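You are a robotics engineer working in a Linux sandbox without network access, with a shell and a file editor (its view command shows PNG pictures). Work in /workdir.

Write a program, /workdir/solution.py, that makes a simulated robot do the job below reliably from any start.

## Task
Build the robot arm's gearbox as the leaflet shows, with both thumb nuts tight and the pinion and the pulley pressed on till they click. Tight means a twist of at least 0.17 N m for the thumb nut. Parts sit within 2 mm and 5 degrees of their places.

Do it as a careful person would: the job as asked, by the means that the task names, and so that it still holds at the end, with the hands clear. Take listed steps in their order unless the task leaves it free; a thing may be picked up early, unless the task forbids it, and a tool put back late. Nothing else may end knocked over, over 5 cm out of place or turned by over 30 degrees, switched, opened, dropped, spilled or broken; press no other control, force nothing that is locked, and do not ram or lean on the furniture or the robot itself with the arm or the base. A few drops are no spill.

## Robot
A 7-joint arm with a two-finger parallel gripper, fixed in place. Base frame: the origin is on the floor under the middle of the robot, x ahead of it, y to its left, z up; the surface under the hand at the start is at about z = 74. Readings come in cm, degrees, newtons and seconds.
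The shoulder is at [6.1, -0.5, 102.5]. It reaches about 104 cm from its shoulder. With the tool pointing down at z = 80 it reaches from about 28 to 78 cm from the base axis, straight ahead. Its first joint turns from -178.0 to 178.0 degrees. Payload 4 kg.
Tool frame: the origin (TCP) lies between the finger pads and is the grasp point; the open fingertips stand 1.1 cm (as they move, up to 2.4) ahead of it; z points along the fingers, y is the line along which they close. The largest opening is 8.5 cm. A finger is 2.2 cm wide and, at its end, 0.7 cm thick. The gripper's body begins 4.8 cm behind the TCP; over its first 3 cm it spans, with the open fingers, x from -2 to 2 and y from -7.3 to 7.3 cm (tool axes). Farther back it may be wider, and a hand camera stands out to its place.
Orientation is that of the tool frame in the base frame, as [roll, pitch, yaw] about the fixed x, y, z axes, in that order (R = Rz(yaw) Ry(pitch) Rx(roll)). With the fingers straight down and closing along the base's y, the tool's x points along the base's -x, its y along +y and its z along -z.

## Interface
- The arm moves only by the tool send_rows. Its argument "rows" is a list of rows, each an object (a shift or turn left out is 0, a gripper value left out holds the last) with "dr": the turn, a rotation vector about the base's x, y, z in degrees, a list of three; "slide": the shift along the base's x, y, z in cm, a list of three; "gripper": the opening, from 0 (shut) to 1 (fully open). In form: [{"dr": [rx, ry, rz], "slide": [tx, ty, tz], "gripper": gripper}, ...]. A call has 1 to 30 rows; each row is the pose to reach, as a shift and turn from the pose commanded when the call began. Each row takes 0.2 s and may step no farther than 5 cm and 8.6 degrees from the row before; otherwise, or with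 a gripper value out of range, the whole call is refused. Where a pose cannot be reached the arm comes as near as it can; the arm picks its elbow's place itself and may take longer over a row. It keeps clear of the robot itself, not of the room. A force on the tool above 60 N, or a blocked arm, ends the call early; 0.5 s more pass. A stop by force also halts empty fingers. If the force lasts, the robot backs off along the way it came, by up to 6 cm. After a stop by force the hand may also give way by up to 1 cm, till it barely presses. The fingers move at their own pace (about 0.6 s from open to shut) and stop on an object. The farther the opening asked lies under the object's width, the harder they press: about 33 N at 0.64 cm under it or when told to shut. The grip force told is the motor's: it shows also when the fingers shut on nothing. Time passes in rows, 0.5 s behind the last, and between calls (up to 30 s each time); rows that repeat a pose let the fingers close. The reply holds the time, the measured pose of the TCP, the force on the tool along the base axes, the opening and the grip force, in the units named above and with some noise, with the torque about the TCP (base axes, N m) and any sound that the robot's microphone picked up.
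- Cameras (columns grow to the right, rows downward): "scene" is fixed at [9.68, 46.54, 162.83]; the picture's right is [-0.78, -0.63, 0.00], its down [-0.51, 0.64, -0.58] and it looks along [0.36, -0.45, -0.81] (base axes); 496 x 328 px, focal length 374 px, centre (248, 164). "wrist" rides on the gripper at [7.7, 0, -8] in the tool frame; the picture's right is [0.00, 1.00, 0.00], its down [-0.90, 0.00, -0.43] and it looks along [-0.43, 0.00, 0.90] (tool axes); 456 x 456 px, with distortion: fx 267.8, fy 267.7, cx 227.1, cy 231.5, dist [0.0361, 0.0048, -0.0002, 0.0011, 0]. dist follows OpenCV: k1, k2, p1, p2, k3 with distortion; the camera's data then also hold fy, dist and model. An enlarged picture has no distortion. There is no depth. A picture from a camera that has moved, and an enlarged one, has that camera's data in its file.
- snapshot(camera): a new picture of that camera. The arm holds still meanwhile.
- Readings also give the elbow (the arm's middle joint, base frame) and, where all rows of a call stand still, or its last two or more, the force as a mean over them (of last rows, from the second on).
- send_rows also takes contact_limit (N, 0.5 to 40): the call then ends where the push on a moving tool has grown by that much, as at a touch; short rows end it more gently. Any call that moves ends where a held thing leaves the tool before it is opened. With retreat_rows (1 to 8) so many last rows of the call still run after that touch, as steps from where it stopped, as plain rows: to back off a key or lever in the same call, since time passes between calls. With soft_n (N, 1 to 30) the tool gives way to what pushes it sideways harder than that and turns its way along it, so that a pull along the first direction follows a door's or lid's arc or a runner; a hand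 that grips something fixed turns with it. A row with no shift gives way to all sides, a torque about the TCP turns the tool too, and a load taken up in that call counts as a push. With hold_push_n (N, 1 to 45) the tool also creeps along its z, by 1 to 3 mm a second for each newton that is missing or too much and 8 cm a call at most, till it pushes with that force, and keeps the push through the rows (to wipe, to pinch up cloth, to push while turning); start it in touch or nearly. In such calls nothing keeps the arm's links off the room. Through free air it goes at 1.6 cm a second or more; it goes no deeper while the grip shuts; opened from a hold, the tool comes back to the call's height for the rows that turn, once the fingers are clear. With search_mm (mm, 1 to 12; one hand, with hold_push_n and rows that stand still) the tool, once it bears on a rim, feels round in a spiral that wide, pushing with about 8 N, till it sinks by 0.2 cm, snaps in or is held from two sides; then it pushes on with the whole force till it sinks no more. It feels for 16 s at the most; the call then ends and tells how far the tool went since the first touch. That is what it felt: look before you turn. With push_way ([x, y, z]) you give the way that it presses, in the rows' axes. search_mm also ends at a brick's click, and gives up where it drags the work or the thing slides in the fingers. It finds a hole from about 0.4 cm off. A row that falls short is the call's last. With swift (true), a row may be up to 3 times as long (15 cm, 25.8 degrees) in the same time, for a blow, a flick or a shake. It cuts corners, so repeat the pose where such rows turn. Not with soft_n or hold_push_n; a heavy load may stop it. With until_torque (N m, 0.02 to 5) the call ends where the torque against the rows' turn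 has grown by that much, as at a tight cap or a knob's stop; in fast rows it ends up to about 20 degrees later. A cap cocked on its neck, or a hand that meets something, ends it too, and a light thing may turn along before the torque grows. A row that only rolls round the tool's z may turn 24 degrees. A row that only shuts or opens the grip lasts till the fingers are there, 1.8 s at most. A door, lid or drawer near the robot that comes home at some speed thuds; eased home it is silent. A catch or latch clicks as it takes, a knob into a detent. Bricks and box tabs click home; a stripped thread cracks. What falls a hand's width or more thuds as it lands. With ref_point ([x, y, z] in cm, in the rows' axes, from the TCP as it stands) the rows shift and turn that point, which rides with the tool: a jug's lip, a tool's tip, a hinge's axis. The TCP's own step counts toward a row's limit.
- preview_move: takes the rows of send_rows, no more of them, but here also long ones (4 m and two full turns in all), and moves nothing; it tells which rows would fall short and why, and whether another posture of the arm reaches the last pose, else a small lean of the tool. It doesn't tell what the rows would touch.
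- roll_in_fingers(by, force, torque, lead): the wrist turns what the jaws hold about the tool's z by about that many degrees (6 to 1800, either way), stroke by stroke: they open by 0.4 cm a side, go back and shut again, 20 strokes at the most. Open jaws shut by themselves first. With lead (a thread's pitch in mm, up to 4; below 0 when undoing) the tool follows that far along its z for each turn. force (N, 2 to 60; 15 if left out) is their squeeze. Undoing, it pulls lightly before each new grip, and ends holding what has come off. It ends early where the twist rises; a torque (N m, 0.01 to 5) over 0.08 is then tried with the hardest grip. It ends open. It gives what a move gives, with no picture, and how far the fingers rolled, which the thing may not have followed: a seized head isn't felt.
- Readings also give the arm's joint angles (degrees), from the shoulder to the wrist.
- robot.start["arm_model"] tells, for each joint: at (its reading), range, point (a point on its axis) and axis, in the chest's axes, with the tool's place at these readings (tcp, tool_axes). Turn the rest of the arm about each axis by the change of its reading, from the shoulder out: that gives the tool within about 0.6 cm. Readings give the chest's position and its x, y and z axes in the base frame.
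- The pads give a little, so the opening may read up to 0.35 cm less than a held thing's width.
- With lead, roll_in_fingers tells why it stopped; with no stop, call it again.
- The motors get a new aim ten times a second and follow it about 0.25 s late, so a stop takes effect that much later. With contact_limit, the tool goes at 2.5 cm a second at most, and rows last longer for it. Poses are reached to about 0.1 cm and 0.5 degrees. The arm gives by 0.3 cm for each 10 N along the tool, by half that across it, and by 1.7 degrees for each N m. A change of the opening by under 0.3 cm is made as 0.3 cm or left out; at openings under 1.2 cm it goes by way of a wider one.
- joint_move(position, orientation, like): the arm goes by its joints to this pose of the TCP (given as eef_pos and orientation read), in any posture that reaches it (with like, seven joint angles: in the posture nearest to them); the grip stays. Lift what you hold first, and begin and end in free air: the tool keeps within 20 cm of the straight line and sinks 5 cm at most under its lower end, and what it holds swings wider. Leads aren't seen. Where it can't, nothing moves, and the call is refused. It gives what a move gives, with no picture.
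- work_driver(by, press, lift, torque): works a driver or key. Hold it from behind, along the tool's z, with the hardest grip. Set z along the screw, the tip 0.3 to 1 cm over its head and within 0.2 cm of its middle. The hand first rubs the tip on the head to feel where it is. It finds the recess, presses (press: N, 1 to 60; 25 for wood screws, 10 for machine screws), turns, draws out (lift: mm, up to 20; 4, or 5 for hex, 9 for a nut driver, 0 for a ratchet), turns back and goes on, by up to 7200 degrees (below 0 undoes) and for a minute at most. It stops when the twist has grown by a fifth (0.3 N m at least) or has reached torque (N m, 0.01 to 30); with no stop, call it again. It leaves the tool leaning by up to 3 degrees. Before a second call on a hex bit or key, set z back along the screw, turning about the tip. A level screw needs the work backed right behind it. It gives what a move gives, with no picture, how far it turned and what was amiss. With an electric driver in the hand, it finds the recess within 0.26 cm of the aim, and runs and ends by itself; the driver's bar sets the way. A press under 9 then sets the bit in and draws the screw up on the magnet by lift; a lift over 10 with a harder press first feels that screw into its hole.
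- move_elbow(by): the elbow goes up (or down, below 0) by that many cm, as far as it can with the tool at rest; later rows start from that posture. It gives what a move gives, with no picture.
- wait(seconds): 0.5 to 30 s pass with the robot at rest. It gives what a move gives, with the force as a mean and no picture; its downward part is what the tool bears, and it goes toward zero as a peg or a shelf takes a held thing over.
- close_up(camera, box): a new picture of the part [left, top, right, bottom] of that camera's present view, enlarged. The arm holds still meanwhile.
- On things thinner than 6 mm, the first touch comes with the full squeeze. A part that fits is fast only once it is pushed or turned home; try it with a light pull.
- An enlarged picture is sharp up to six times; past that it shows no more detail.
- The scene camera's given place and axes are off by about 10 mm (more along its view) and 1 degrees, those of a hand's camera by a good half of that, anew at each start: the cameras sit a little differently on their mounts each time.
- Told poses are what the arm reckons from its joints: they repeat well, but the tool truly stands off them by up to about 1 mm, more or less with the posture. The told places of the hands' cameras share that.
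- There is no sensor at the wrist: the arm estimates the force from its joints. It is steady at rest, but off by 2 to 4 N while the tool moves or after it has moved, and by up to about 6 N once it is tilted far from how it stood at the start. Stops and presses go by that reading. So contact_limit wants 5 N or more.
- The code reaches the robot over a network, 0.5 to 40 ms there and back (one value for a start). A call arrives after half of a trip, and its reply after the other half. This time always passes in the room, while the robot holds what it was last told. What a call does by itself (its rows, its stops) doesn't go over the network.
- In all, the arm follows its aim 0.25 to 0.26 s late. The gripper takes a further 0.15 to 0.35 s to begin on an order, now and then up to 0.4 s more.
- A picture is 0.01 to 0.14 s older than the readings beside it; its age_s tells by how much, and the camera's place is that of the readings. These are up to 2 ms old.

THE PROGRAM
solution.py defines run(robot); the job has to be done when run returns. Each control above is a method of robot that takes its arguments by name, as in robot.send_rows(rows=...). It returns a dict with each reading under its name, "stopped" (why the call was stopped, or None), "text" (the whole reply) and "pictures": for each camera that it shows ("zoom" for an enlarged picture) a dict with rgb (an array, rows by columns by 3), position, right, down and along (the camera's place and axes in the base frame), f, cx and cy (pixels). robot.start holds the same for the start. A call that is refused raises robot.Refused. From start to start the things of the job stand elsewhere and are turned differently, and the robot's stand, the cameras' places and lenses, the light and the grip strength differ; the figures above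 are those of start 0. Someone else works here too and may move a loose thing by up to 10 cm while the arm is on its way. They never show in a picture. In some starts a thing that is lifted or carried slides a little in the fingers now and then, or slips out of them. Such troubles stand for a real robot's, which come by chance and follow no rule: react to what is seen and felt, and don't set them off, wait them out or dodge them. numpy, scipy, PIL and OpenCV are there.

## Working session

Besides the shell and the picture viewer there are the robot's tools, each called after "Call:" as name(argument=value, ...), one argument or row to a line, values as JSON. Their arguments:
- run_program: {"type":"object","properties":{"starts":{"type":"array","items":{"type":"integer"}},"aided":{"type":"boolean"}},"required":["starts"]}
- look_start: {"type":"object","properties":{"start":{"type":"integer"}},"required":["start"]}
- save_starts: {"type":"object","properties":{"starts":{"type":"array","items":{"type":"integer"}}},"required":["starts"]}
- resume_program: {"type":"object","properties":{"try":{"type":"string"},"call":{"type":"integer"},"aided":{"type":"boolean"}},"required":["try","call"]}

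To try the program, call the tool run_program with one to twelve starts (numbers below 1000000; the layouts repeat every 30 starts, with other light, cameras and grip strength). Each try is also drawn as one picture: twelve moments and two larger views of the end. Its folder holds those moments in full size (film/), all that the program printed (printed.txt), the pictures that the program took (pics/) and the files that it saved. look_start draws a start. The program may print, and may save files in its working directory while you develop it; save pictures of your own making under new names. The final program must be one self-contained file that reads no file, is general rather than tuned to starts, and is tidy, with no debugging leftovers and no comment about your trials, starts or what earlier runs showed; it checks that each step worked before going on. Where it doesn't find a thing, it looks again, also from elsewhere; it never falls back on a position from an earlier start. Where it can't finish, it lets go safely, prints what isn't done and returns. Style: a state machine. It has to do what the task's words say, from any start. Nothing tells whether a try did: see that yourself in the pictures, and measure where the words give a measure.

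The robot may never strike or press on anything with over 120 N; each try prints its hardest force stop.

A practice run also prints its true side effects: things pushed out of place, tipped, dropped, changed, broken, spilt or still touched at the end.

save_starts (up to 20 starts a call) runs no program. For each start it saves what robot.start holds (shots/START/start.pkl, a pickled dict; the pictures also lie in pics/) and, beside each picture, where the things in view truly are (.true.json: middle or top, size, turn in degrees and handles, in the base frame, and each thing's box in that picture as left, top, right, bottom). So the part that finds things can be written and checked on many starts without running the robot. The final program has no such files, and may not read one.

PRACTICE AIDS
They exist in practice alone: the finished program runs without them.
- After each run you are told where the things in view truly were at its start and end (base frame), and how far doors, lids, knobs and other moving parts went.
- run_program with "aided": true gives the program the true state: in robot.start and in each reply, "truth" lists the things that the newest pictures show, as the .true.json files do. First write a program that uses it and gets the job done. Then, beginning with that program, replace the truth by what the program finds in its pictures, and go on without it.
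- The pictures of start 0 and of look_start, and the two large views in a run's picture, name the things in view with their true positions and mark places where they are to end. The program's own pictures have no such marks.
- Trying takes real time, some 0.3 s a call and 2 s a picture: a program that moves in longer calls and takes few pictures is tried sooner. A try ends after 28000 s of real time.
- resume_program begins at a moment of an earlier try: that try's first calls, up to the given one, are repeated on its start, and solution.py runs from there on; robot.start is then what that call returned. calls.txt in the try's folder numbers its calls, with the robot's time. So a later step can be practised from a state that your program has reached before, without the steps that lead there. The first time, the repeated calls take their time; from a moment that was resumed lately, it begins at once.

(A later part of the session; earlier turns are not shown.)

```bash
cd /workdir/dev; cat p0_base.py p1_arm.py p2_shapes.py
```

```text
"""Builds the gearbox of the leaflet with the wrist camera and a parallel gripper.

Lengths are in cm, angles in degrees and forces in newtons, in the robot's base frame.
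"""
import math
from dataclasses import dataclass, field

import cv2
import numpy as np
from scipy.optimize import least_squares
from scipy.spatial.transform import Rotation

TABLE = 74.0
UP = np.array([0.0, 0.0, 1.0])


class Trouble(Exception):
    """A step cannot be done."""


# ---------------------------------------------------------------- geometry

def turn(vector):
    """The rotation matrix of a rotation vector."""
    return cv2.Rodrigues(np.radians(np.asarray(vector, float)))[0]


def turn_vector(matrix):
    return Rotation.from_matrix(matrix).as_rotvec(degrees=True)


def wrap(angle, period=360.0):
    return (angle + period / 2) % period - period / 2


def heading(angle):
    return np.array([math.cos(math.radians(angle)), math.sin(math.radians(angle)), 0.0])


def bearing_of(vector):
    return math.degrees(math.atan2(vector[1], vector[0]))


def at_height(point, z):
    return np.array([point[0], point[1], z], float)


def apart(a, b):
    """The distance of two points as seen from above."""
    return math.hypot(a[0] - b[0], a[1] - b[1])


def unit(vector):
    return vector / np.linalg.norm(vector, axis=-1, keepdims=True)


def hand_axes(yaw, lean=0.0):
    """Tool axes with the camera toward yaw and the fingers leaning that way, closing level."""
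    along = heading(yaw)
    return np.column_stack([along, np.cross(-UP, along), -UP]) @ turn([0, lean, 0])


# ---------------------------------------------------------------- the arm

SHOULDER = np.array([6.1, 0.0, 102.5])
UPPER_ARM, FOREARM, HAND_LENGTH = 42.08, 31.43, 30.95
FULL_OPENING = 8.5


def azimuth(point):
    return bearing_of(np.asarray(point) - SHOULDER)


def tip_reach(opening):
    """How far the fingertips stand ahead of the TCP."""
    return float(np.interp(opening, [0, 1.7, 2.6, 3.8, 5.1, 6.8, 8.5],
                           [2.38, 2.42, 2.39, 2.29, 2.08, 1.66, 1.09]))


def posture(position, axes):
    """Joint angles with the elbow up for this pose, or None if it is not well within reach."""
    span = position - HAND_LENGTH * axes[:, 2] - SHOULDER
    length = np.linalg.norm(span)
    if not 26.0 < length < 72.3 or math.hypot(span[0], span[1]) < 16.0:
        return None
    swing = bearing_of(span)
    rise = math.asin(span[2] / length) + math.acos(
        (UPPER_ARM ** 2 + length ** 2 - FOREARM ** 2) / (2 * UPPER_ARM * length))
    upper = math.cos(rise) * heading(swing) + math.sin(rise) * UP
    fore = unit(span - UPPER_ARM * upper)
    side = heading(swing + 90)
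    wrist = np.column_stack([np.cross(side, fore), side, fore]).T @ axes
    joints = np.array([swing, 90 - math.degrees(rise), 0.0, math.degrees(math.acos(upper @ fore)),
                       -bearing_of(wrist[:, 2]), math.degrees(math.acos(np.clip(wrist[2, 2], -1, 1))),
                       wrap(180 - math.degrees(math.atan2(wrist[2, 1], -wrist[2, 0])))])
    if abs(joints[4]) > 80 or not 8 < joints[5] < 113 or abs(joints[6]) > 158:
        return None
    return joints


class Arm:
    """Moves the hand to absolute poses and keeps the latest readings."""

    def __init__(self, robot):
        self.robot = robot
        self.heard = []
        self.read(robot.start)
        self.aim, self.aim_axes = self.position.copy(), self.axes.copy()

    def read(self, reply):
        self.reply = reply
        self.position = np.array(reply["eef_pos"], float)
        self.axes = Rotation.from_euler("xyz", reply["orientation"], degrees=True).as_matrix()
        self.force = np.array(reply["force"], float)
        self.width = reply["width"]
        self.joints = np.array(reply["joint angles"], float)
        self.stopped = reply["stopped"]
        return reply

    @property
    def yaw(self):
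        """The way the camera side points, counted so that the wrist never passes its stop."""
        middle = self.joints[0] + self.joints[6]
        return middle + wrap(bearing_of(self.axes[:, 1]) + 90 - middle)

    @property
    def lean(self):
        return math.degrees(math.atan2(self.axes[2, 0], -self.axes[2, 2]))

    def trust_readings(self, share=1.0):
        """Draws the pose believed to be commanded toward the measured one."""
        self.aim = self.aim + share * (self.position - self.aim)
        self.aim_axes = turn(share * turn_vector(self.axes @ self.aim_axes.T)) @ self.aim_axes

    def follow(self, poses, opening=None, **options):
        """Runs through poses, one a row; says whether all were run."""
        while poses:
            batch, poses = poses[:30], poses[30:]
            rows = []
            for position, axes in batch:
                rows.append({"slide": (position - self.aim).tolist(),
                             "dr": turn_vector(axes @ self.aim_axes.T).tolist()})
                if opening is not None:
                    rows[-1]["gripper"] = min(max(opening / FULL_OPENING, 0.0), 1.0)
            self.read(self.robot.send_rows(rows=rows, **options))
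            if self.stopped:
                line = batch[-1][0] - self.aim
                gone = (self.position - self.aim) @ line / max(line @ line, 1e-9)
                self.aim = self.aim + gone * line
                if np.linalg.norm(self.aim - self.position) > 0.3:
                    self.aim = self.position.copy()
                if np.linalg.norm(turn_vector(batch[-1][1] @ self.aim_axes.T)) > 1.0:
                    self.aim_axes = self.axes.copy()
                return False
            self.aim, self.aim_axes = batch[-1]
        return True

    def line(self, position, axes=None, step=4.5, opening=None, **options):
        """A straight move with the shortest turn."""
        axes = self.aim_axes if axes is None else axes
        shift, twist = np.asarray(position, float) - self.aim, turn_vector(axes @ self.aim_axes.T)
        count = max(1, math.ceil(np.linalg.norm(shift) / step), math.ceil(np.linalg.norm(twist) / 8))
        return self.follow([(self.aim + shift * k / count, turn(twist * k / count) @ self.aim_axes)
                            for k in range(1, count + 1)], opening, **options)

    def swing(self, position, yaw, lean=0.0, opening=None):
        """A move through free air, round the robot's base, turning within the wrist's range."""
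        position = np.asarray(position, float)
        yaw = azimuth(position) + wrap(yaw - azimuth(position))
        start = np.array([azimuth(self.aim), apart(self.aim, SHOULDER), self.aim[2], self.yaw, self.lean])
        change = np.array([azimuth(position), apart(position, SHOULDER), position[2], yaw, lean]) - start
        arc = math.radians(change[0]) * max(start[1], start[1] + change[1])
        count = max(1, math.ceil(np.linalg.norm([arc, change[1], change[2]]) / 4.5),
                    math.ceil(math.hypot(change[3], change[4]) / 7.5))
        poses = []
        for k in range(1, count + 1):
            around, out, z, way, tip = start + change * k / count
            poses.append((at_height(SHOULDER + out * heading(around), z), hand_axes(way, tip)))
        parts = math.ceil(count / 22)
        done = all(self.follow(poses[count * k // parts:count * (k + 1) // parts], opening)
                   for k in range(parts))
        self.trust_readings(0.3 if np.linalg.norm(self.position - self.aim) < 0.3 else 0.0)
        return done

    def unfold(self, position, yaw, lean):
        """Takes up the elbow-up posture that all later moves keep."""
        axes = hand_axes(yaw, lean)
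        self.read(self.robot.joint_move(
            position=np.asarray(position, float).tolist(), like=posture(position, axes).tolist(),
            orientation=Rotation.from_matrix(axes).as_euler("xyz", degrees=True).tolist()))
        self.trust_readings()

    def grip(self, opening):
        self.read(self.robot.send_rows(rows=[{"gripper": min(max(opening / FULL_OPENING, 0.0), 1.0)}]))


# ---------------------------------------------------------------- shapes

class Shape:
    """A body in its own axes (z up from its foot): its solid, and the edges a picture shows."""

    SPACING = 0.09
    SKIN = 0.03
    MARCH = np.r_[0.1, 0.2, 0.32, 0.46, np.arange(0.62, 9.0, 0.25)]

    def __init__(self):
        self.drums, self.slabs, self.bores, self.lines = [], [], [], []

    def line(self, start, end, weight=1.0, spacing=SPACING):
        span = np.subtract(end, start, dtype=float)
        count = max(2, round(np.linalg.norm(span) / spacing))
        points = start + span * ((np.arange(count) + 0.5) / count)[:, None]
        return np.column_stack([points, np.tile(unit(span), (count, 1)), np.full(count, weight)])

    def ring(self, radius, z, x=0.0, weight=1.0):
        angle = np.linspace(0, 2 * np.pi, max(24, round(2 * np.pi * radius / self.SPACING)), endpoint=False)
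        c, s, one = np.cos(angle), np.sin(angle), np.ones_like(angle)
        self.lines.append(np.column_stack([x + radius * c, radius * s, z * one, -s, c, 0 * one, weight * one]))
        return self

    def drum(self, radius, low, high, x=0.0, bevels=(0.0, 0.0)):
        """An upright cylinder, with the bevels of its lower and upper rim."""
        self.drums.append((x, radius, low, high, bevels, True))
        for z, bevel, inward in ((low, bevels[0], 1), (high, bevels[1], -1)):
            self.ring(radius - bevel, z, x)
            if bevel:
                self.ring(radius, z + inward * bevel, x, 0.6)
        return self

    def bore(self, radius, low, high, x=0.0, bevel=0.0):
        self.bores.append((x, radius, low, high, bevel))
        for z, inward in ((low, 1), (high, -1)):
            self.ring(radius, z + inward * bevel, x)
            if bevel:
                self.ring(radius + bevel, z, x, 0.4)
        return self

    def gear(self, teeth, root, tip, low, high):
        self.drums.append((0.0, (root + tip) / 2 - 0.1, low, high, (0.0, 0.0), False))
        for k in range(teeth):
            spin = turn([0, 0, 360 * k / teeth])
            for z, inward in ((low, 1), (high, -1)):
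                for side in (-1, 1):
                    flank = [root, side * 0.12, z + inward * 0.04], [tip, side * 0.03, z + inward * 0.04]
                    self.lines.append(self.line(spin @ flank[0], spin @ flank[1], 0.7))
                gap = turn([0, 0, 180 / teeth]) @ spin
                self.lines.append(self.line(gap @ [root, -0.08, z], gap @ [root, 0.08, z], 0.7))
        return self

    def slab(self, low, high):
        """A box between two corners."""
        self.slabs.append((np.array(low, float), np.array(high, float)))
        corners = [(low[0], low[1]), (high[0], low[1]), (high[0], high[1]), (low[0], high[1])]
        for z in (low[2], high[2]):
            for k in range(4):
                self.lines.append(self.line((*corners[k - 1], z), (*corners[k], z), 1.0, 0.2))
        return self

    def contains(self, points):
        x, y, z = np.moveaxis(points, -1, 0)
        inside = np.zeros(x.shape, bool)
        for at, radius, low, high, bevels, _ in self.drums:
            room = radius - np.maximum(np.maximum(bevels[0] - (z - low), bevels[1] - (high - z)), 0)
            inside |= (np.hypot(x - at, y) < room - self.SKIN) & (z > low + self.SKIN) & (z < high - self.SKIN)
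        for low, high in self.slabs:
            inside |= ((points > low + self.SKIN) & (points < high - self.SKIN)).all(-1)
        for at, radius, low, high, bevel in self.bores:
            room = radius + np.maximum(bevel - np.minimum(z - low, high - z), 0)
            inside &= ~((np.hypot(x - at, y) < room + self.SKIN) & (z > low - self.SKIN) & (z < high + self.SKIN))
        return inside

    def hides(self, points, eye):
        rays = unit(eye - points)
        return self.contains(points[:, None] + self.MARCH[:, None] * rays[:, None]).any(1)

    def edges(self, eye):
        """Rows of point, tangent and weight for the edges that can be seen from eye."""
        lines = list(self.lines)
        for x, radius, low, high, bevels, smooth in self.drums:
            if smooth and high - low > 0.5 and apart(eye, (x, 0)) > 0.12 * abs(eye[2]) + radius:
                way = bearing_of(eye - [x, 0, 0])
                spread = math.degrees(math.acos(radius / apart(eye, (x, 0))))
                spacing = self.SPACING / (apart(eye, (x, 0)) / np.linalg.norm(eye - [x, 0, high]))
                for side in (-1, 1):
                    foot = [x, 0, 0] + radius * heading(way + side * spread)
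                    lines.append(self.line(at_height(foot, low + bevels[0]),
                                           at_height(foot, high - bevels[1]), 1.0, spacing))
        lines = np.vstack(lines)
        return lines[~self.hides(lines[:, :3], eye)]

    def hulls(self):
        """The corner points of each convex piece."""
        rim = np.array([heading(a) for a in range(0, 360, 20)])
        for x, radius, low, high, _, smooth in self.drums:
            yield np.vstack([[x, 0, z] + (radius if smooth else radius + 0.3) * rim for z in (low, high)])
        for low, high in self.slabs:
            yield np.array([[x, y, z] for x in (low[0], high[0]) for y in (low[1], high[1])
                            for z in (low[2], high[2])])


@dataclass
class Thing:
    """A shape at a place."""
    kind: str
    position: np.ndarray
    axes: np.ndarray = field(default_factory=lambda: np.eye(3))
    score: float = 0.0
    shape: Shape = None

    def __post_init__(self):
        self.position = np.array(self.position, float)
        self.shape = self.shape or SHAPES[self.kind]

    def world(self, points):
        return np.asarray(points, float) @ self.axes.T + self.position

    def local(self, points):
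        return (np.asarray(points, float) - self.position) @ self.axes

    def moved(self, shift=(0, 0, 0), twist=(0, 0, 0), pivot=None):
        spin = turn(twist)
        pivot = self.position if pivot is None else pivot
        return Thing(self.kind, pivot + spin @ (self.position - pivot) + shift, spin @ self.axes,
                     self.score, self.shape)

    def edges(self, eye, screens=()):
        """Points, tangents and weights of the edges seen from eye, past the screening things."""
        lines = self.shape.edges(self.local(eye))
        points = self.world(lines[:, :3])
        seen = np.ones(len(points), bool)
        for screen in screens:
            seen &= ~screen.shape.hides(screen.local(points), screen.local(eye))
        return points[seen], lines[seen, 3:6] @ self.axes.T, lines[seen, 6]

    def hulls(self):
        return [self.world(points) for points in self.shape.hulls()]

    @property
    def yaw(self):
        return bearing_of(self.axes[:, 0])

    @property
    def tilt(self):
        return math.degrees(math.acos(np.clip(self.axes[2, 2], -1, 1)))

    @property
    def middle(self):
        return self.world([0, 0, HEIGHTS[self.kind] / 2])


# Places along the frame, and heights over its foot.
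MOTOR, AXLES, STUDS = -5.6, (-2.2, 1.2, 4.6), (-9.25, 9.25)
PLATE, BOSS, MOTOR_TOP, STUD_TOP = 6.2, 6.3, 7.6, 12.1
RACK_SLOTS, RACK_FLOOR = (-4.4, 0.0, 4.4), 0.4


def frame_shape():
    shape = Shape().slab((-10.4, -3.2, 5.2), (10.4, 3.2, PLATE))
    shape.slabs.append((np.array([-10.8, -4.0, 0.0]), np.array([10.8, 4.0, 0.4])))
    shape.ring(0.85, PLATE + 0.05, MOTOR).drum(0.25, BOSS, MOTOR_TOP, MOTOR, (0, 0.07))
    for x in AXLES:
        shape.ring(0.85, BOSS, x, 0.5).ring(0.5, BOSS, x, 0.7).ring(0.41, PLATE, x, 2.0)
    for x in STUDS:
        shape.drum(0.3, PLATE, STUD_TOP, x, (0, 0.1))
    return shape


def bridge_shape():
    shape = Shape().slab((-10.4, -2.4, 0), (10.4, 2.4, 1.0))
    for x in AXLES[:2]:
        shape.bore(0.43, 0, 1.0, x, 0.09)
    for x in STUDS:
        shape.bore(0.34, 0, 1.0, x, 0.09)
    shape.bores.append((AXLES[2], 1.77, 0.5, 1.2, 0.0))
    return shape.bore(1.09, 0, 0.5, AXLES[2]).ring(1.77, 0.9, AXLES[2]).ring(1.87, 1.0, AXLES[2], 0.6)


def bearing_shape():
    shape = Shape().drum(1.75, 0, 1.0, bevels=(0.06, 0.06)).bore(0.85, 0, 1.0, bevel=0.065)
    for z in (0.0, 1.0):
        shape.ring(1.49, z, weight=2.0).ring(1.11, z, weight=2.0)
    return shape


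def pulley_shape():
    shape = Shape().drum(1.7, 0, 0.15).drum(1.7, 1.27, 1.4)
    shape.drums.append((0.0, 1.48, 0.1, 1.3, (0.0, 0.0), True))
    return shape.ring(0.66, 0.0)


SHAPES = {
    "frame": frame_shape(),
    "bridge": bridge_shape(),
    "rack": Shape().slab((-6.6, -1.5, 0.3), (6.6, 1.5, 1.8)),
    "pinion": Shape().gear(10, 0.76, 1.16, 0, 1.4).bore(0.25, 0, 1.4, bevel=0.09),
    "axle": Shape().drum(0.4, 0, 5.8, bevels=(0.12, 0.12)),
    "double gear": Shape().gear(24, 2.16, 2.55, 0, 1.0).gear(10, 0.76, 1.16, 0.9, 2.3).bore(0.42, 0, 2.3, bevel=0.08),
    "output gear": Shape().gear(24, 2.16, 2.55, 0, 1.0).drum(0.82, 1.0, 2.7, bevels=(0, 0.07))
                          .drum(0.64, 2.7, 4.0, bevels=(0, 0.12)).ring(0.42, 0.0),
    "short spacer": Shape().drum(0.7, 0, 1.2).bore(0.42, 0, 1.2, bevel=0.08),
    "long spacer": Shape().drum(0.7, 0, 2.4).bore(0.42, 0, 2.4, bevel=0.08),
    "pillar": Shape().drum(0.85, 0, 3.7).bore(0.335, 0, 3.7, bevel=0.1),
    "thumb nut": Shape().drum(1.08, 0.5, 1.4).drum(0.65, 0, 0.5).bore(0.32, 0, 1.4).ring(0.32, 1.4),
    "bearing": bearing_shape(),
    "pulley": pulley_shape(),
}
HEIGHTS = {kind: max(points[:, 2].max() for points in shape.hulls()) for kind, shape in SHAPES.items()}
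RADII = {kind: max(np.hypot(points[:, 0], points[:, 1]).max() for points in shape.hulls())
         for kind, shape in SHAPES.items()}
TOOTH_PITCH = {"pinion": 36.0, "double gear": 15.0, "output gear": 15.0}


def finger_shape(opening):
    shape, tip = Shape(), tip_reach(opening)
    for side in (-1, 1):
        ys = sorted([side * (opening / 2 - 0.04), side * (opening / 2 + 1.4)])
        shape.slab((-1.25, ys[0], tip - 5.0), (1.25, ys[1], tip + 0.12))
    return shape


def hand_shape(opening):
    """Boxes round the fingers, their links, the body, the cameras and the wrist, in tool axes."""
    shape, tip, half = Shape(), tip_reach(opening), opening / 2
    knuckle = 6.0 + 0.16 * opening
    for wide, inner, outer, back, front in (
            (1.1, half, half + 0.75, tip - 3.8, tip),
            (0.9, half + 0.75, half + 1.45, tip - 3.8, tip - 0.5),
            (1.4, half, half + 2.6, tip - 5.6, tip - 3.7),
            (2.0, max(half - 1, 1.0), (half + 2.6 + knuckle) / 2, -4.8, tip - 5.6),
            (2.0, 0.0, knuckle, -9.0, -4.8)):
        shape.slab((-wide, inner, back), (wide, outer, front)).slab((-wide, -outer, back), (wide, -inner, front))
    shape.slab((3.5, -2.4, -12.0), (11.0, 2.4, -6.6)).slab((-6.0, -2.0, -13.0), (-3.0, 2.0, -8.3))
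    return shape.slab((-4.2, -4.4, -33.0), (4.2, 4.4, -7.8)).slab((3.5, -4.6, -17.0), (8.6, 4.6, -12.8))
```

```bash
cd /workdir/dev; cat p3_vision.py; cat tl.py mont.py t1.py e3.py
```

```text
# ---------------------------------------------------------------- pictures

class View:
    """A picture and its camera. mount holds the camera's shift and turn against its told place."""

    def __init__(self, picture, mount):
        self.rgb = np.ascontiguousarray(picture["rgb"], np.uint8)
        self.size = np.array(self.rgb.shape[1::-1])
        self.focal = np.array([picture["f"], picture.get("fy", picture["f"])], float)
        self.centre = np.array([picture["cx"], picture["cy"]], float)
        self.dist = np.array(picture.get("dist", np.zeros(5)), float)
        self.told_eye = np.array(picture["position"], float)
        self.told_axes = Rotation.from_matrix(
            np.column_stack([picture["right"], picture["down"], picture["along"]])).as_matrix()
        self.tone = cv2.GaussianBlur(np.log(self.rgb.astype(np.float32) + 20), (0, 0), 0.8)
        self.grains = {}
        self.remount(mount)

    def remount(self, mount):
        self.eye = self.told_eye + self.told_axes @ mount[:3]
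        self.axes = self.told_axes @ turn(mount[3:])

    def bend(self, flat):
        x, y = flat[..., 0], flat[..., 1]
        k1, k2, p1, p2, k3 = self.dist
        r2 = np.minimum(x * x + y * y, 3.0)
        gain = 1 + r2 * (k1 + r2 * (k2 + r2 * k3))
        return np.stack([x * gain + 2 * p1 * x * y + p2 * (r2 + 2 * x * x),
                         y * gain + p1 * (r2 + 2 * y * y) + 2 * p2 * x * y], -1)

    def project(self, points):
        local = (np.asarray(points, float) - self.eye) @ self.axes
        flat = local[..., :2] / np.maximum(local[..., 2:], 0.5)
        return (self.bend(flat) if self.dist.any() else flat) * self.focal + self.centre

    def rays(self, pixels):
        flat = seen = (np.asarray(pixels, float) - self.centre) / self.focal
        for _ in range(6 if self.dist.any() else 0):
            flat = flat + seen - self.bend(flat)
        return unit(np.concatenate([flat, np.ones_like(flat[..., :1])], -1) @ self.axes.T)

    def meet(self, pixels, point, normal=UP):
        """Where the pixels' rays meet a plane."""
        rays = self.rays(pixels)
        return self.eye + rays * (((point - self.eye) @ normal) / (rays @ normal))[..., None]

    def shows(self, pixels, border=2):
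        return ((pixels >= border) & (pixels < self.size - 1 - border)).all(-1)

    def scale(self, point):
        """Pixels per cm at a point."""
        return self.focal[0] / max((point - self.eye) @ self.axes[:, 2], 1.0)

    def sample(self, image, pixels):
        return cv2.remap(image, pixels.astype(np.float32), None, cv2.INTER_LINEAR,
                         borderMode=cv2.BORDER_REPLICATE)

    def outline(self, points, tangents):
        """The pixels of edge points and the edges' directions there."""
        pixels = self.project(points)
        return pixels, unit(self.project(points + 1e-3 * tangents) - pixels + 1e-12)

    def cover(self, things, margin=0):
        """A mask of what the things cover, widened by some pixels."""
        mask = np.zeros(self.rgb.shape[:2], np.uint8)
        for thing in things:
            for points in thing.hulls():
                pixels = np.clip(self.project(points), -4000, 4000).round().astype(np.int32)
                cv2.fillConvexPoly(mask, cv2.convexHull(pixels), 1)
        return cv2.dilate(mask, disc(margin)) > 0

    def grain(self, shrink):
        if shrink not in self.grains:
            small = cv2.resize(self.tone, None, fx=1 / shrink, fy=1 / shrink, interpolation=cv2.INTER_AREA)
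            self.grains[shrink] = edge_grain(small)
        return self.grains[shrink]


def disc(radius):
    size = 2 * int(round(radius)) + 1
    return cv2.getStructuringElement(cv2.MORPH_ELLIPSE, (size, size))


def edge_grain(tone):
    """Each pixel's edge direction as a doubled angle, as long as the edge is clear."""
    gx, gy = cv2.Scharr(tone, cv2.CV_32F, 1, 0) / 32, cv2.Scharr(tone, cv2.CV_32F, 0, 1) / 32
    power = (gx * gx + gy * gy).sum(2)
    floor = max(6 * float(np.median(power)), 4e-4)
    grain = np.dstack([(gy * gy - gx * gx).sum(2), -2 * (gx * gy).sum(2)]) / (power + floor)[..., None]
    return cv2.GaussianBlur(grain, (0, 0), 0.7)


def stencil(pixels, ways, weights):
    """Edges drawn in the manner of edge_grain, and the drawing's top left pixel."""
    corner = np.floor(pixels.min(0)).astype(int)
    cells = np.round(pixels - corner).astype(int)
    drawing = np.zeros((*(cells.max(0)[::-1] + 1), 2), np.float32)
    doubled = np.column_stack([ways[:, 0] ** 2 - ways[:, 1] ** 2, 2 * ways[:, 0] * ways[:, 1]])
    np.add.at(drawing, (cells[:, 1], cells[:, 0]), doubled * (weights / weights.sum())[:, None])
    return drawing, corner


def match(view, guesses, reach, screens=(), normal=UP):
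    """Slides each guess in a plane by up to reach; gives the one whose edges fit the picture best."""
    scale = view.scale(guesses[0].middle)
    shrink, best = max(1, round(scale / 30)), None
    grain, room = view.grain(shrink), max(1, round(reach * scale / shrink))
    for guess in guesses:
        points, tangents, weights = guess.edges(view.eye, screens)
        pixels, ways = view.outline(points, tangents)
        near = view.shows(pixels, -room * shrink)
        if near.sum() < 12:
            continue
        drawing, corner = stencil((pixels[near] + 0.5) / shrink - 0.5, ways[near], weights[near])
        size = tuple(int(n) + 2 * room for n in drawing.shape[1::-1])
        window = cv2.warpAffine(grain, np.float32([[1, 0, room - corner[0]], [0, 1, room - corner[1]]]),
                                size, flags=cv2.INTER_NEAREST)
        _, score, _, spot = cv2.minMaxLoc(cv2.matchTemplate(window, drawing, cv2.TM_CCORR))
        if best is None or score > best.score:
            anchor = points[near].mean(0)
            pixel = view.project(anchor) + (np.array(spot) - room) * shrink
            best = guess.moved(view.meet(pixel, anchor, normal) - anchor)
            best.score = score
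    return best or guesses[0].moved()


def find_edges(view, points, tangents, reach):
    """Looks across each edge for the picture's edge: its pixel, the normal and how clear it is."""
    pixels, ways = view.outline(points, tangents)
    normals = ways[:, ::-1] * [1, -1]
    steps = np.arange(-math.ceil(2 * reach) - 2, math.ceil(2 * reach) + 3) / 2
    across = pixels[:, None] + steps[:, None] * normals[:, None]
    strips = [view.sample(view.tone, across + k * ways[:, None]) for k in (-1.2, 0.0, 1.2)]
    profile = sum(strips) / 3
    slope = np.linalg.norm(profile[:, 2:] - profile[:, :-2], axis=2)
    askew = np.linalg.norm(strips[2] - strips[0], axis=2)[:, 1:-1] / 2.4
    steps = steps[1:-1]
    peaks = (slope[:, 1:-1] >= slope[:, :-2]) & (slope[:, 1:-1] > slope[:, 2:])
    merit = peaks * np.sqrt(slope[:, 1:-1]) * np.exp(-0.5 * (steps[1:-1] / reach) ** 2)
    rows, k = np.arange(len(pixels)), merit.argmax(1) + 1
    before, top, after = slope[rows, k - 1], slope[rows, k], slope[rows, k + 1]
    offset = steps[k] + np.clip(0.25 * (before - after) / np.minimum(before - 2 * top + after, -1e-9), -0.3, 0.3)
    clear = top ** 2 / (top ** 2 + 6 * askew[rows, k] ** 2 + 0.02 ** 2)
    return pixels + offset[:, None] * normals, normals, clear * peaks.any(1) * view.shows(pixels, 3)


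def refine(views, thing, slack, basis=np.eye(3), screens=(), prior=None):
    """Fits a thing to the edges in the views.

    slack tells how far it may plausibly lie from the prior: three shifts and three turns,
    along and about the columns of basis. Zero holds that freedom still.
    """
    slack, prior = np.maximum(np.array(slack, float), 1e-4), prior or thing
    for reach in (0.07, 0.05, 0.035, 0.03):
        pivot = thing.middle
        off = np.r_[(pivot - prior.middle) @ basis, turn_vector(thing.axes @ prior.axes.T) @ basis]
        rows, gaps, trust, total, agreed = [], [], [], 1e-9, 0.0
        for view in views:
            points, tangents, weights = thing.edges(view.eye, screens)
            if not len(points):
                continue
            scale = view.scale(pivot)
            found, normals, clear = find_edges(view, points, tangents, max(reach * scale, 1.5))
            pixels = view.project(points)
            motions = list(basis.T) + [np.radians(np.cross(axis, points - pivot)) for axis in basis.T]
            unit_gap = max(0.01 * scale, 0.5)
            rows.append(np.column_stack([((view.project(points + 1e-3 * motion) - pixels) * normals).sum(1)
                                         for motion in motions]) * 1e3 / unit_gap)
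            gaps.append(((found - pixels) * normals).sum(1) / unit_gap)
            trust.append(weights * clear / 6)
            total += (weights * view.shows(pixels, 3)).sum()
            agreed += (weights * clear * np.exp(-0.5 * (gaps[-1] / 1.6) ** 2)).sum()
        if not rows:
            return thing.moved()
        rows, gaps, trust, step = np.vstack(rows), np.hstack(gaps), np.hstack(trust), np.zeros(6)
        for width in (3.0, 2.0, 1.3, 1.3):
            weight = trust / (1 + ((gaps - rows @ step) / width) ** 2)
            step = np.linalg.solve((rows.T * weight) @ rows + np.diag(slack ** -2),
                                   (rows.T * weight) @ gaps - off * slack ** -2)
        thing = thing.moved(basis @ step[:3], basis @ step[3:], pivot)
        thing.score = agreed / total
    return thing


ON_TABLE = (1.0, 1.0, 0.03, 0, 0, 10.0)


def spins(thing):
    """The thing, turned through one tooth if it has teeth."""
    pitch = TOOTH_PITCH.get(thing.kind)
    if not pitch:
        return [thing]
    return [thing.moved(twist=thing.axes[:, 2] * angle) for angle in np.arange(0, pitch, pitch / 5)]


def phase_small_teeth(view, thing, screens=()):
    """Turns a double gear by whole large teeth till its small teeth fit too."""
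    if thing.kind != "double gear":
        return thing
    return match(view, [thing.moved(twist=thing.axes[:, 2] * 15 * k) for k in range(12)], 0.02, screens)


def locate(view, guess, reach, screens=()):
    """The pose of a thing that rests at the guess's height, within reach of it."""
    thing = match(view, spins(guess), reach, screens)
    thing = match(view, spins(thing), 0.15, screens)
    thing = refine([view], thing, ON_TABLE, screens=screens)
    return refine([view], phase_small_teeth(view, thing, screens), ON_TABLE, screens=screens)


def find_frame(views):
    """Finds the frame by its row of three dark holes, and tells its ends apart by its outline."""
    best = None
    for view in views:
        light = view.tone.mean(2)
        dark = cv2.morphologyEx(light, cv2.MORPH_BLACKHAT, disc(5))
        peaks = (dark == cv2.dilate(dark, disc(4))) & (dark > 0.25)
        pixels = np.argwhere(peaks)[np.argsort(-dark[peaks])[:150], ::-1].astype(float)
        pixels = pixels[view.rays(pixels)[:, 2] < -0.5] if len(pixels) else pixels
        if len(pixels) < 3:
            continue
        spots = view.meet(pixels, (TABLE + PLATE) * UP)
        for i, j in np.argwhere(np.abs(np.linalg.norm(spots[:, None] - spots, axis=2) - 6.8) < 0.6):
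            middle = (spots[i] + spots[j]) / 2
            if np.linalg.norm(spots - middle, axis=1).min() > 0.25:
                continue
            yaw, stretch = bearing_of(spots[j] - spots[i]), 6.8 / apart(spots[i], spots[j])
            beside = view.project([middle + a * heading(yaw) + b * heading(yaw + 90)
                                   for a in (-3.4, -1.7, 0, 1.7, 3.4) for b in (-1.8, 1.8)])
            if np.ptp(view.sample(light, beside[None])) > 0.6:
                continue
            middle = view.eye + (middle - view.eye) * (1 + stretch) / 2
            guess = Thing("frame", middle - AXLES[1] * heading(yaw) - PLATE * UP, turn([0, 0, yaw]))
            guess = match(view, [guess.moved(twist=UP * a, pivot=middle) for a in (-2, -1, 0, 1, 2)], 0.2)
            for _ in range(3):
                guess = refine([view], guess, (1, 1, 1, 0, 0, 3))
            if best is None or guess.score > best.score:
                best = guess
    return best


def hole_pixels(view, frame, reach):
    """The pixels of the three axle holes' middles, or None."""
    holes = Shape()
    for x in AXLES:
        holes.ring(0.41, PLATE, x).ring(0.5, BOSS, x, 0.3).ring(0.85, BOSS, x, 0.2)
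    middle = frame.world([AXLES[1], 0, PLATE])
    row = Thing("frame", frame.position, frame.axes, shape=holes)
    row = match(view, [row.moved((middle - view.eye) * grow, UP * angle, middle)
                       for grow in np.arange(-0.09, 0.091, 0.015) for angle in np.arange(-3, 3.1, 1.0)], reach)
    pixels = []
    for x in AXLES:
        single = Shape().ring(0.41, 0.0).ring(0.5, 0.1, weight=0.5).ring(0.85, 0.1, weight=0.3)
        hole = match(view, [Thing("axle", row.world([x, 0, PLATE]), shape=single)], 0.12)
        hole = refine([view], hole, (1, 1, 0.1, 0, 0, 0))
        pixels.append(view.project(hole.position))
        if hole.score < 0.3 or not view.shows(pixels[-1], 0.45 * view.scale(hole.position)):
            return None
    return np.array(pixels)


def solve_mount(sightings, frame, mount):
    """The camera mount and the frame pose that explain the holes in all views, and the misfit."""
    holes = np.array([[x, 0, PLATE] for x in AXLES])

    def posed(values):
        return Thing("frame", values[6:9], turn([0, 0, values[9]]))

    def misfit(values):
        gaps = [values[:3] / 40, values[3:6] / 40, [(values[8] - TABLE) * 0.4]]
        for view, pixels in sightings:
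            view.remount(values[:6])
            points = posed(values).world(holes)
            gap = (view.project(points) - pixels) / view.scale(points[1])
            gaps += [gap.mean(0), 3 * (gap - gap.mean(0)).ravel()]
        return np.concatenate(gaps)

    fit = least_squares(misfit, np.r_[mount, frame.position, frame.yaw], loss="soft_l1", f_scale=0.04)
    return fit.x[:6], posed(fit.x), float(np.sqrt(np.mean(misfit(fit.x)[7:] ** 2)))

import sys,glob,pickle,time; sys.path.insert(0,'/workdir/dev')
from mont import mont,save
for _f in sorted(glob.glob('/workdir/dev/p[0-9]_*.py')): exec(compile(open(_f).read(),_f,'exec'))
np.set_printoptions(precision=3,suppress=True,linewidth=200)
def draw(view,things,screens=(),g=0.75,up=1):
    im=np.clip(255*(view.rgb/255.)**g,0,255).astype(np.uint8).copy()
    if up!=1: im=cv2.resize(im,None,fx=up,fy=up,interpolation=cv2.INTER_CUBIC)
    for t in things:
        if t is None: continue
        for u in (view.project(t.edges(view.eye,screens)[0])+.5)*up-.5:
            if abs(u).max()<3000: cv2.circle(im,(int(round(u[0])),int(round(u[1]))),1 if up==1 else 0,(255,0,255),-1)
    return im
KIND={'motor pinion':'pinion','steel axle':'axle','ball bearing':'bearing','belt pulley':'pulley','gearbox frame':'frame','gearbox bridge':'bridge','axle rack':'rack'}
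import sys,pickle,cv2,numpy as np
def mont(ims,cols,size=456,labels=None):
    out=[]
    for i,im in enumerate(ims):
        im=cv2.resize(im,(size,int(size*im.shape[0]/im.shape[1])),interpolation=cv2.INTER_AREA if size<im.shape[1] else cv2.INTER_CUBIC)
        c=np.zeros((size,size,3),np.uint8); c[:im.shape[0]]=im[:size]
        if labels: cv2.putText(c,str(labels[i]),(4,16),0,0.5,(0,0,0),3); cv2.putText(c,str(labels[i]),(4,16),0,0.5,(255,255,0),1)
        out.append(c)
    while len(out)%cols: out.append(np.zeros_like(out[0]))
    return np.vstack([np.hstack(out[i:i+cols]) for i in range(0,len(out),cols)])
def save(name,im): cv2.imwrite('/workdir/pics/'+name+'.png',im[:,:,::-1])
from tl import *
out=[];C={}
for s in (4,8,9,10,15,17):
    L,T,S=pickle.load(open(f'/workdir/runs/008_start{s}/log.pkl','rb'))
    m=np.zeros(6); t0=time.time()
    V=[View(p,m) for t,p,r in L if t=='survey']
    F=find_frame(V[:3]); tf=[t for t in T if t['name']=='gearbox frame'][0]
    print(s,F.position,round(F.yaw,1),round(F.score,2),tf['centre'],tf['yaw'],round(time.time()-t0,1))
    F.position[2]=74
    sg=[]
    for t,p,r in L:
        if t=='cal':
            v=View(p,m); px=hole_pixels(v,F,2.5)
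            if px is None: print('miss'); continue
            sg.append((v,px))
    m,F,e=solve_mount(sg,F,m); print('   ',m,F.position,round(F.yaw,2),round(e,3),round(time.time()-t0,1))
    C[s]=(m,F.position,F.yaw)
    for t,p,r in L:
        if isinstance(t,tuple):
            k=KIND.get(t[0],t[0])
            if k not in SHAPES: continue
            v=View(p,m); t0=time.time(); g=Thing(k,at_height(t[1],74.4 if k=='axle' else 74)); th=locate(v,g.moved([.4,-.3,0]),1.2)
            print('       ',k[:9],(th.position-g.position).round(2),round(th.score,2),end='')
            if s==15: out.append(draw(v,[th],up=2)[200:712,200:712])
    print(round(time.time()-t0,2))
pickle.dump(C,open('/workdir/dev/cal.pkl','wb'))
save('a',mont(out,6,300))
import pickle
CAM_P=np.array([7.7,0,-8.0]); CAM_R=np.array([[0,1,0],[-.9026,0,-.4305],[-.4305,0,.9026]]).T
def run(robot):
    a=Arm(robot); log=[]
    T={}; seen=set()
    def note(r):
        for t in r.get('truth') or []: T[(t['name'],tuple(t['centre']))]=t
    note(robot.start)
    def pic(tag,box):
        r=robot.close_up(camera='wrist',box=box); note(r); log.append((tag,r['pictures']['zoom'],a.reply))
    def pix(P):
        c=CAM_R.T@(a.axes.T@(P-a.position)-CAM_P); return 227.1+267.8*c[0]/c[2],231.5+267.8*c[1]/c[2],c[2]
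    st=[(-24,36,11),(6,36,11),(38,36,11),(48,56,23),(26,56,23),(4,56,23),(-18,56,23)]
    for k,(az,r,lean) in enumerate(st):
        p=at_height(SHOULDER+r*heading(az),110)
        if k==0: a.unfold(p,az,lean)
        else: a.swing(p,az,lean)
        r=robot.snapshot(camera='wrist'); note(r); log.append(('survey',r['pictures']['wrist'],a.reply))
        for key,t in list(T.items()):
            if key in seen or t['name'] in('gearbox frame','gearbox bridge','motor shaft','axle rack') or t['size'][0]>6: continue
            u,v,d=pix(np.array(t['centre'])); w=max(38,267.8*5.5/d)
            if 60<u<396 and 38<v<270:
                seen.add(key); u=min(max(u,w),456-w); v=min(max(v,w),456-w); pic(key,[u-w,v-w,u+w,v+w])
    F=[t for t in T.values() if t['name']=='gearbox frame'][0]
    H=at_height(F['centre'],80.3)+1.2*heading(F['yaw'])
    az=azimuth(H)
    for rel,h,lean,back in [(-135,14,0,1),(-45,9,0,2),(45,14,0,1),(135,9,0,2),(90,28,0,-4),(-30,13,-18,2),(0,13,15,2)]:
        yaw=az+rel; p=H+[0,0,h]-back*heading(yaw)
        a.swing(p,yaw,lean)
        if a.stopped: print(a.stopped)
        u,v,d=pix(H); w=267.8*6.5/d
        u=min(max(u,w),456-w); v=min(max(v,w),456-w)
        pic('cal',[u-w,v-w,u+w,v+w])
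    pickle.dump((log,list(T.values()),robot.start['pictures']),open('log.pkl','wb'))
```

View /workdir/start0/pics/000_scene.png

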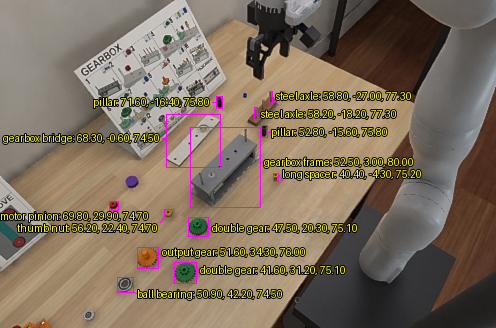

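View /workdir/pics/a.png

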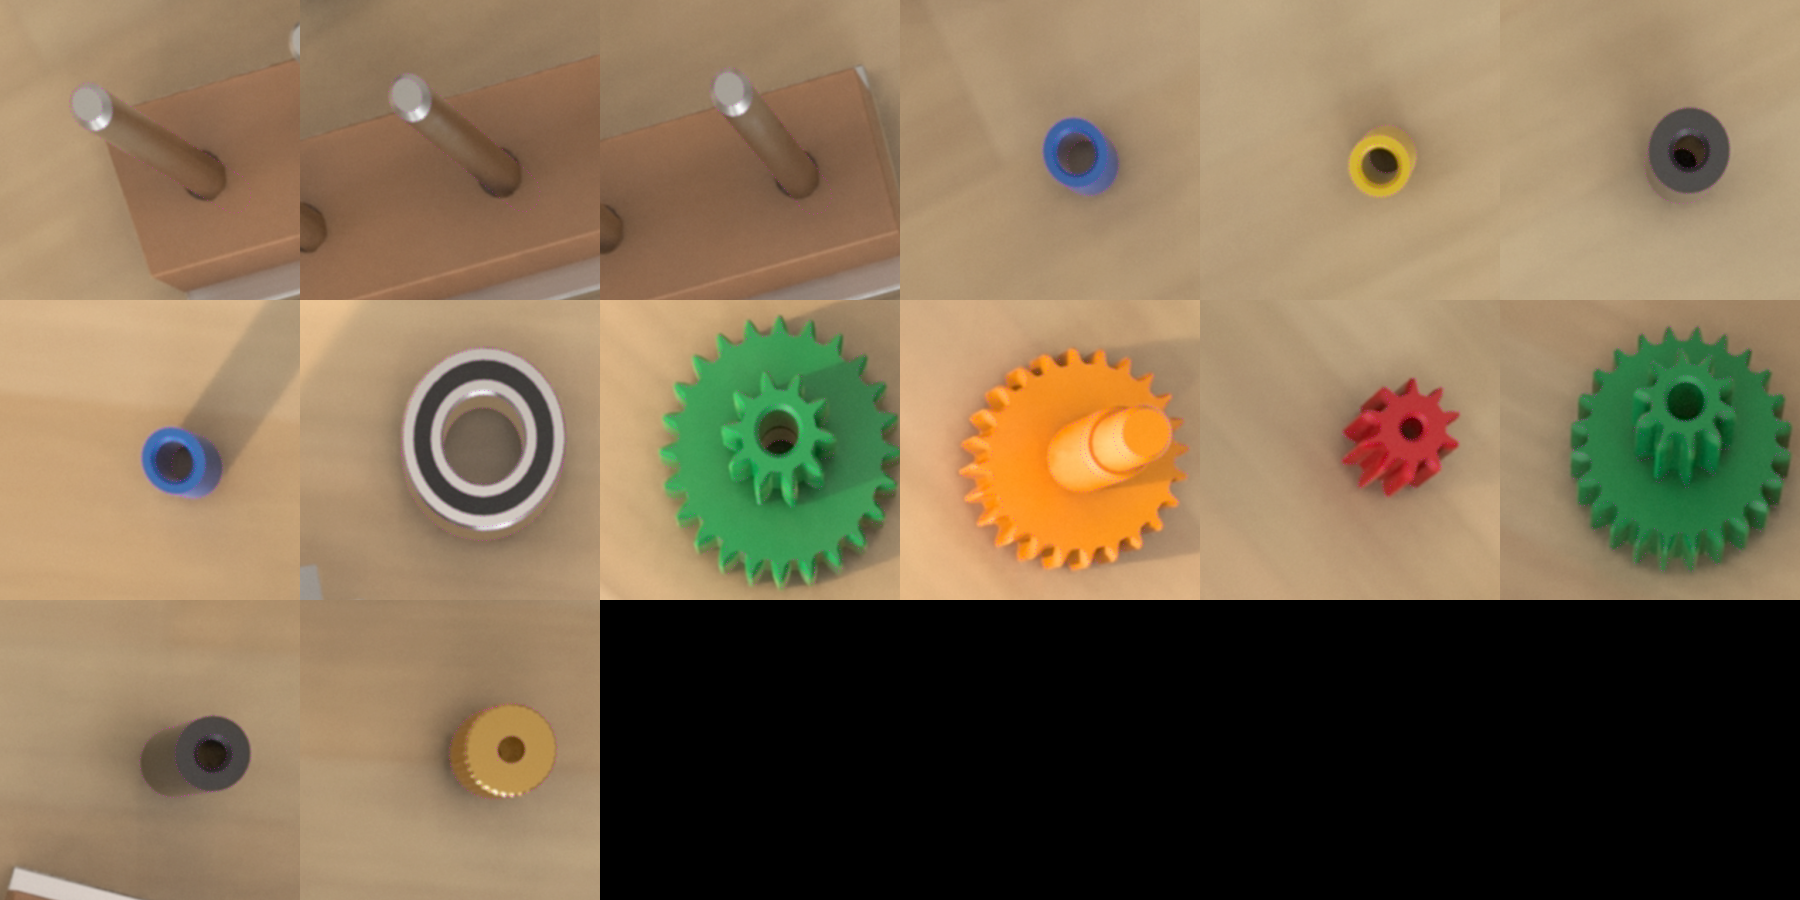

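```bash
cd /workdir; ls runs; ls runs/008_start4 runs/008_start4/pics | head -50; cat runs/008_start4/pics/$(ls runs/008_start4/pics | grep json | sed -n 5p); echo; head -c 1500 runs/008_start4/calls.txt; df -h . | tail -1; du -sh runs
```

```text
002_start1
003_start0
004_start0
005_start0
006_start0
007_start15
008_start10
008_start15
008_start17
008_start4
008_start8
008_start9
runs/008_start4:
calls.txt
film
film.png
log.pkl
pics
printed.txt
solution.py

runs/008_start4/pics:
000_scene.json
000_scene.png
000_wrist.json
000_wrist.png
003_wrist.json
003_wrist.png
004_zoom.json
004_zoom.png
005_zoom.json
005_zoom.png
006_zoom.json
006_zoom.png
007_zoom.json
007_zoom.png
008_zoom.json
008_zoom.png
009_zoom.json
009_zoom.png
011_wrist.json
011_wrist.png
012_zoom.json
012_zoom.png
013_zoom.json
013_zoom.png
015_wrist.json
015_wrist.png
016_zoom.json
016_zoom.png
017_zoom.json
017_zoom.png
020_wrist.json
020_wrist.png
021_zoom.json
021_zoom.png
023_wrist.json
023_wrist.png
024_zoom.json
024_zoom.png
026_wrist.json
026_wrist.png
{"position": [44.5, -17.05, 119.35], "right": [-0.4071, -0.9134, 0.0016], "down": [-0.8838, 0.3943, 0.2521], "along": [-0.2308, 0.1013, -0.9677], "f": 1576.4, "cx": 842.5, "cy": 1152.1, "age_s": 0.099}
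1 7.8 s joint_move
2 7.8 s snapshot
3 7.9 s close_up
4 7.9 s close_up
5 8.0 s close_up
6 8.0 s close_up
7 8.0 s close_up
8 8.1 s close_up
9 9.6 s send_rows
10 9.6 s snapshot
11 9.7 s close_up
12 9.7 s close_up
13 11.2 s send_rows
14 11.2 s snapshot
15 11.3 s close_up
16 11.3 s close_up
17 12.9 s send_rows
18 12.9 s snapshot
19 12.9 s close_up
20 14.4 s send_rows
21 14.5 s snapshot
22 14.5 s close_up
23 16.0 s send_rows
24 16.1 s snapshot
25 17.8 s send_rows
26 17.8 s snapshot
27 17.8 s close_up
28 17.9 s close_up
29 21.6 s send_rows
30 21.6 s close_up
31 24.8 s send_rows
32 24.8 s close_up
33 27.7 s send_rows
34 27.7 s close_up
35 30.7 s send_rows
36 30.7 s close_up
37 32.8 s send_rows
38 32.8 s close_up
39 37.0 s send_rows
40 37.0 s close_up
41 38.7 s send_rows
42 38.8 s close_up
/dev/vda        252G  1.7G   80G   3% /
273M	runs
```

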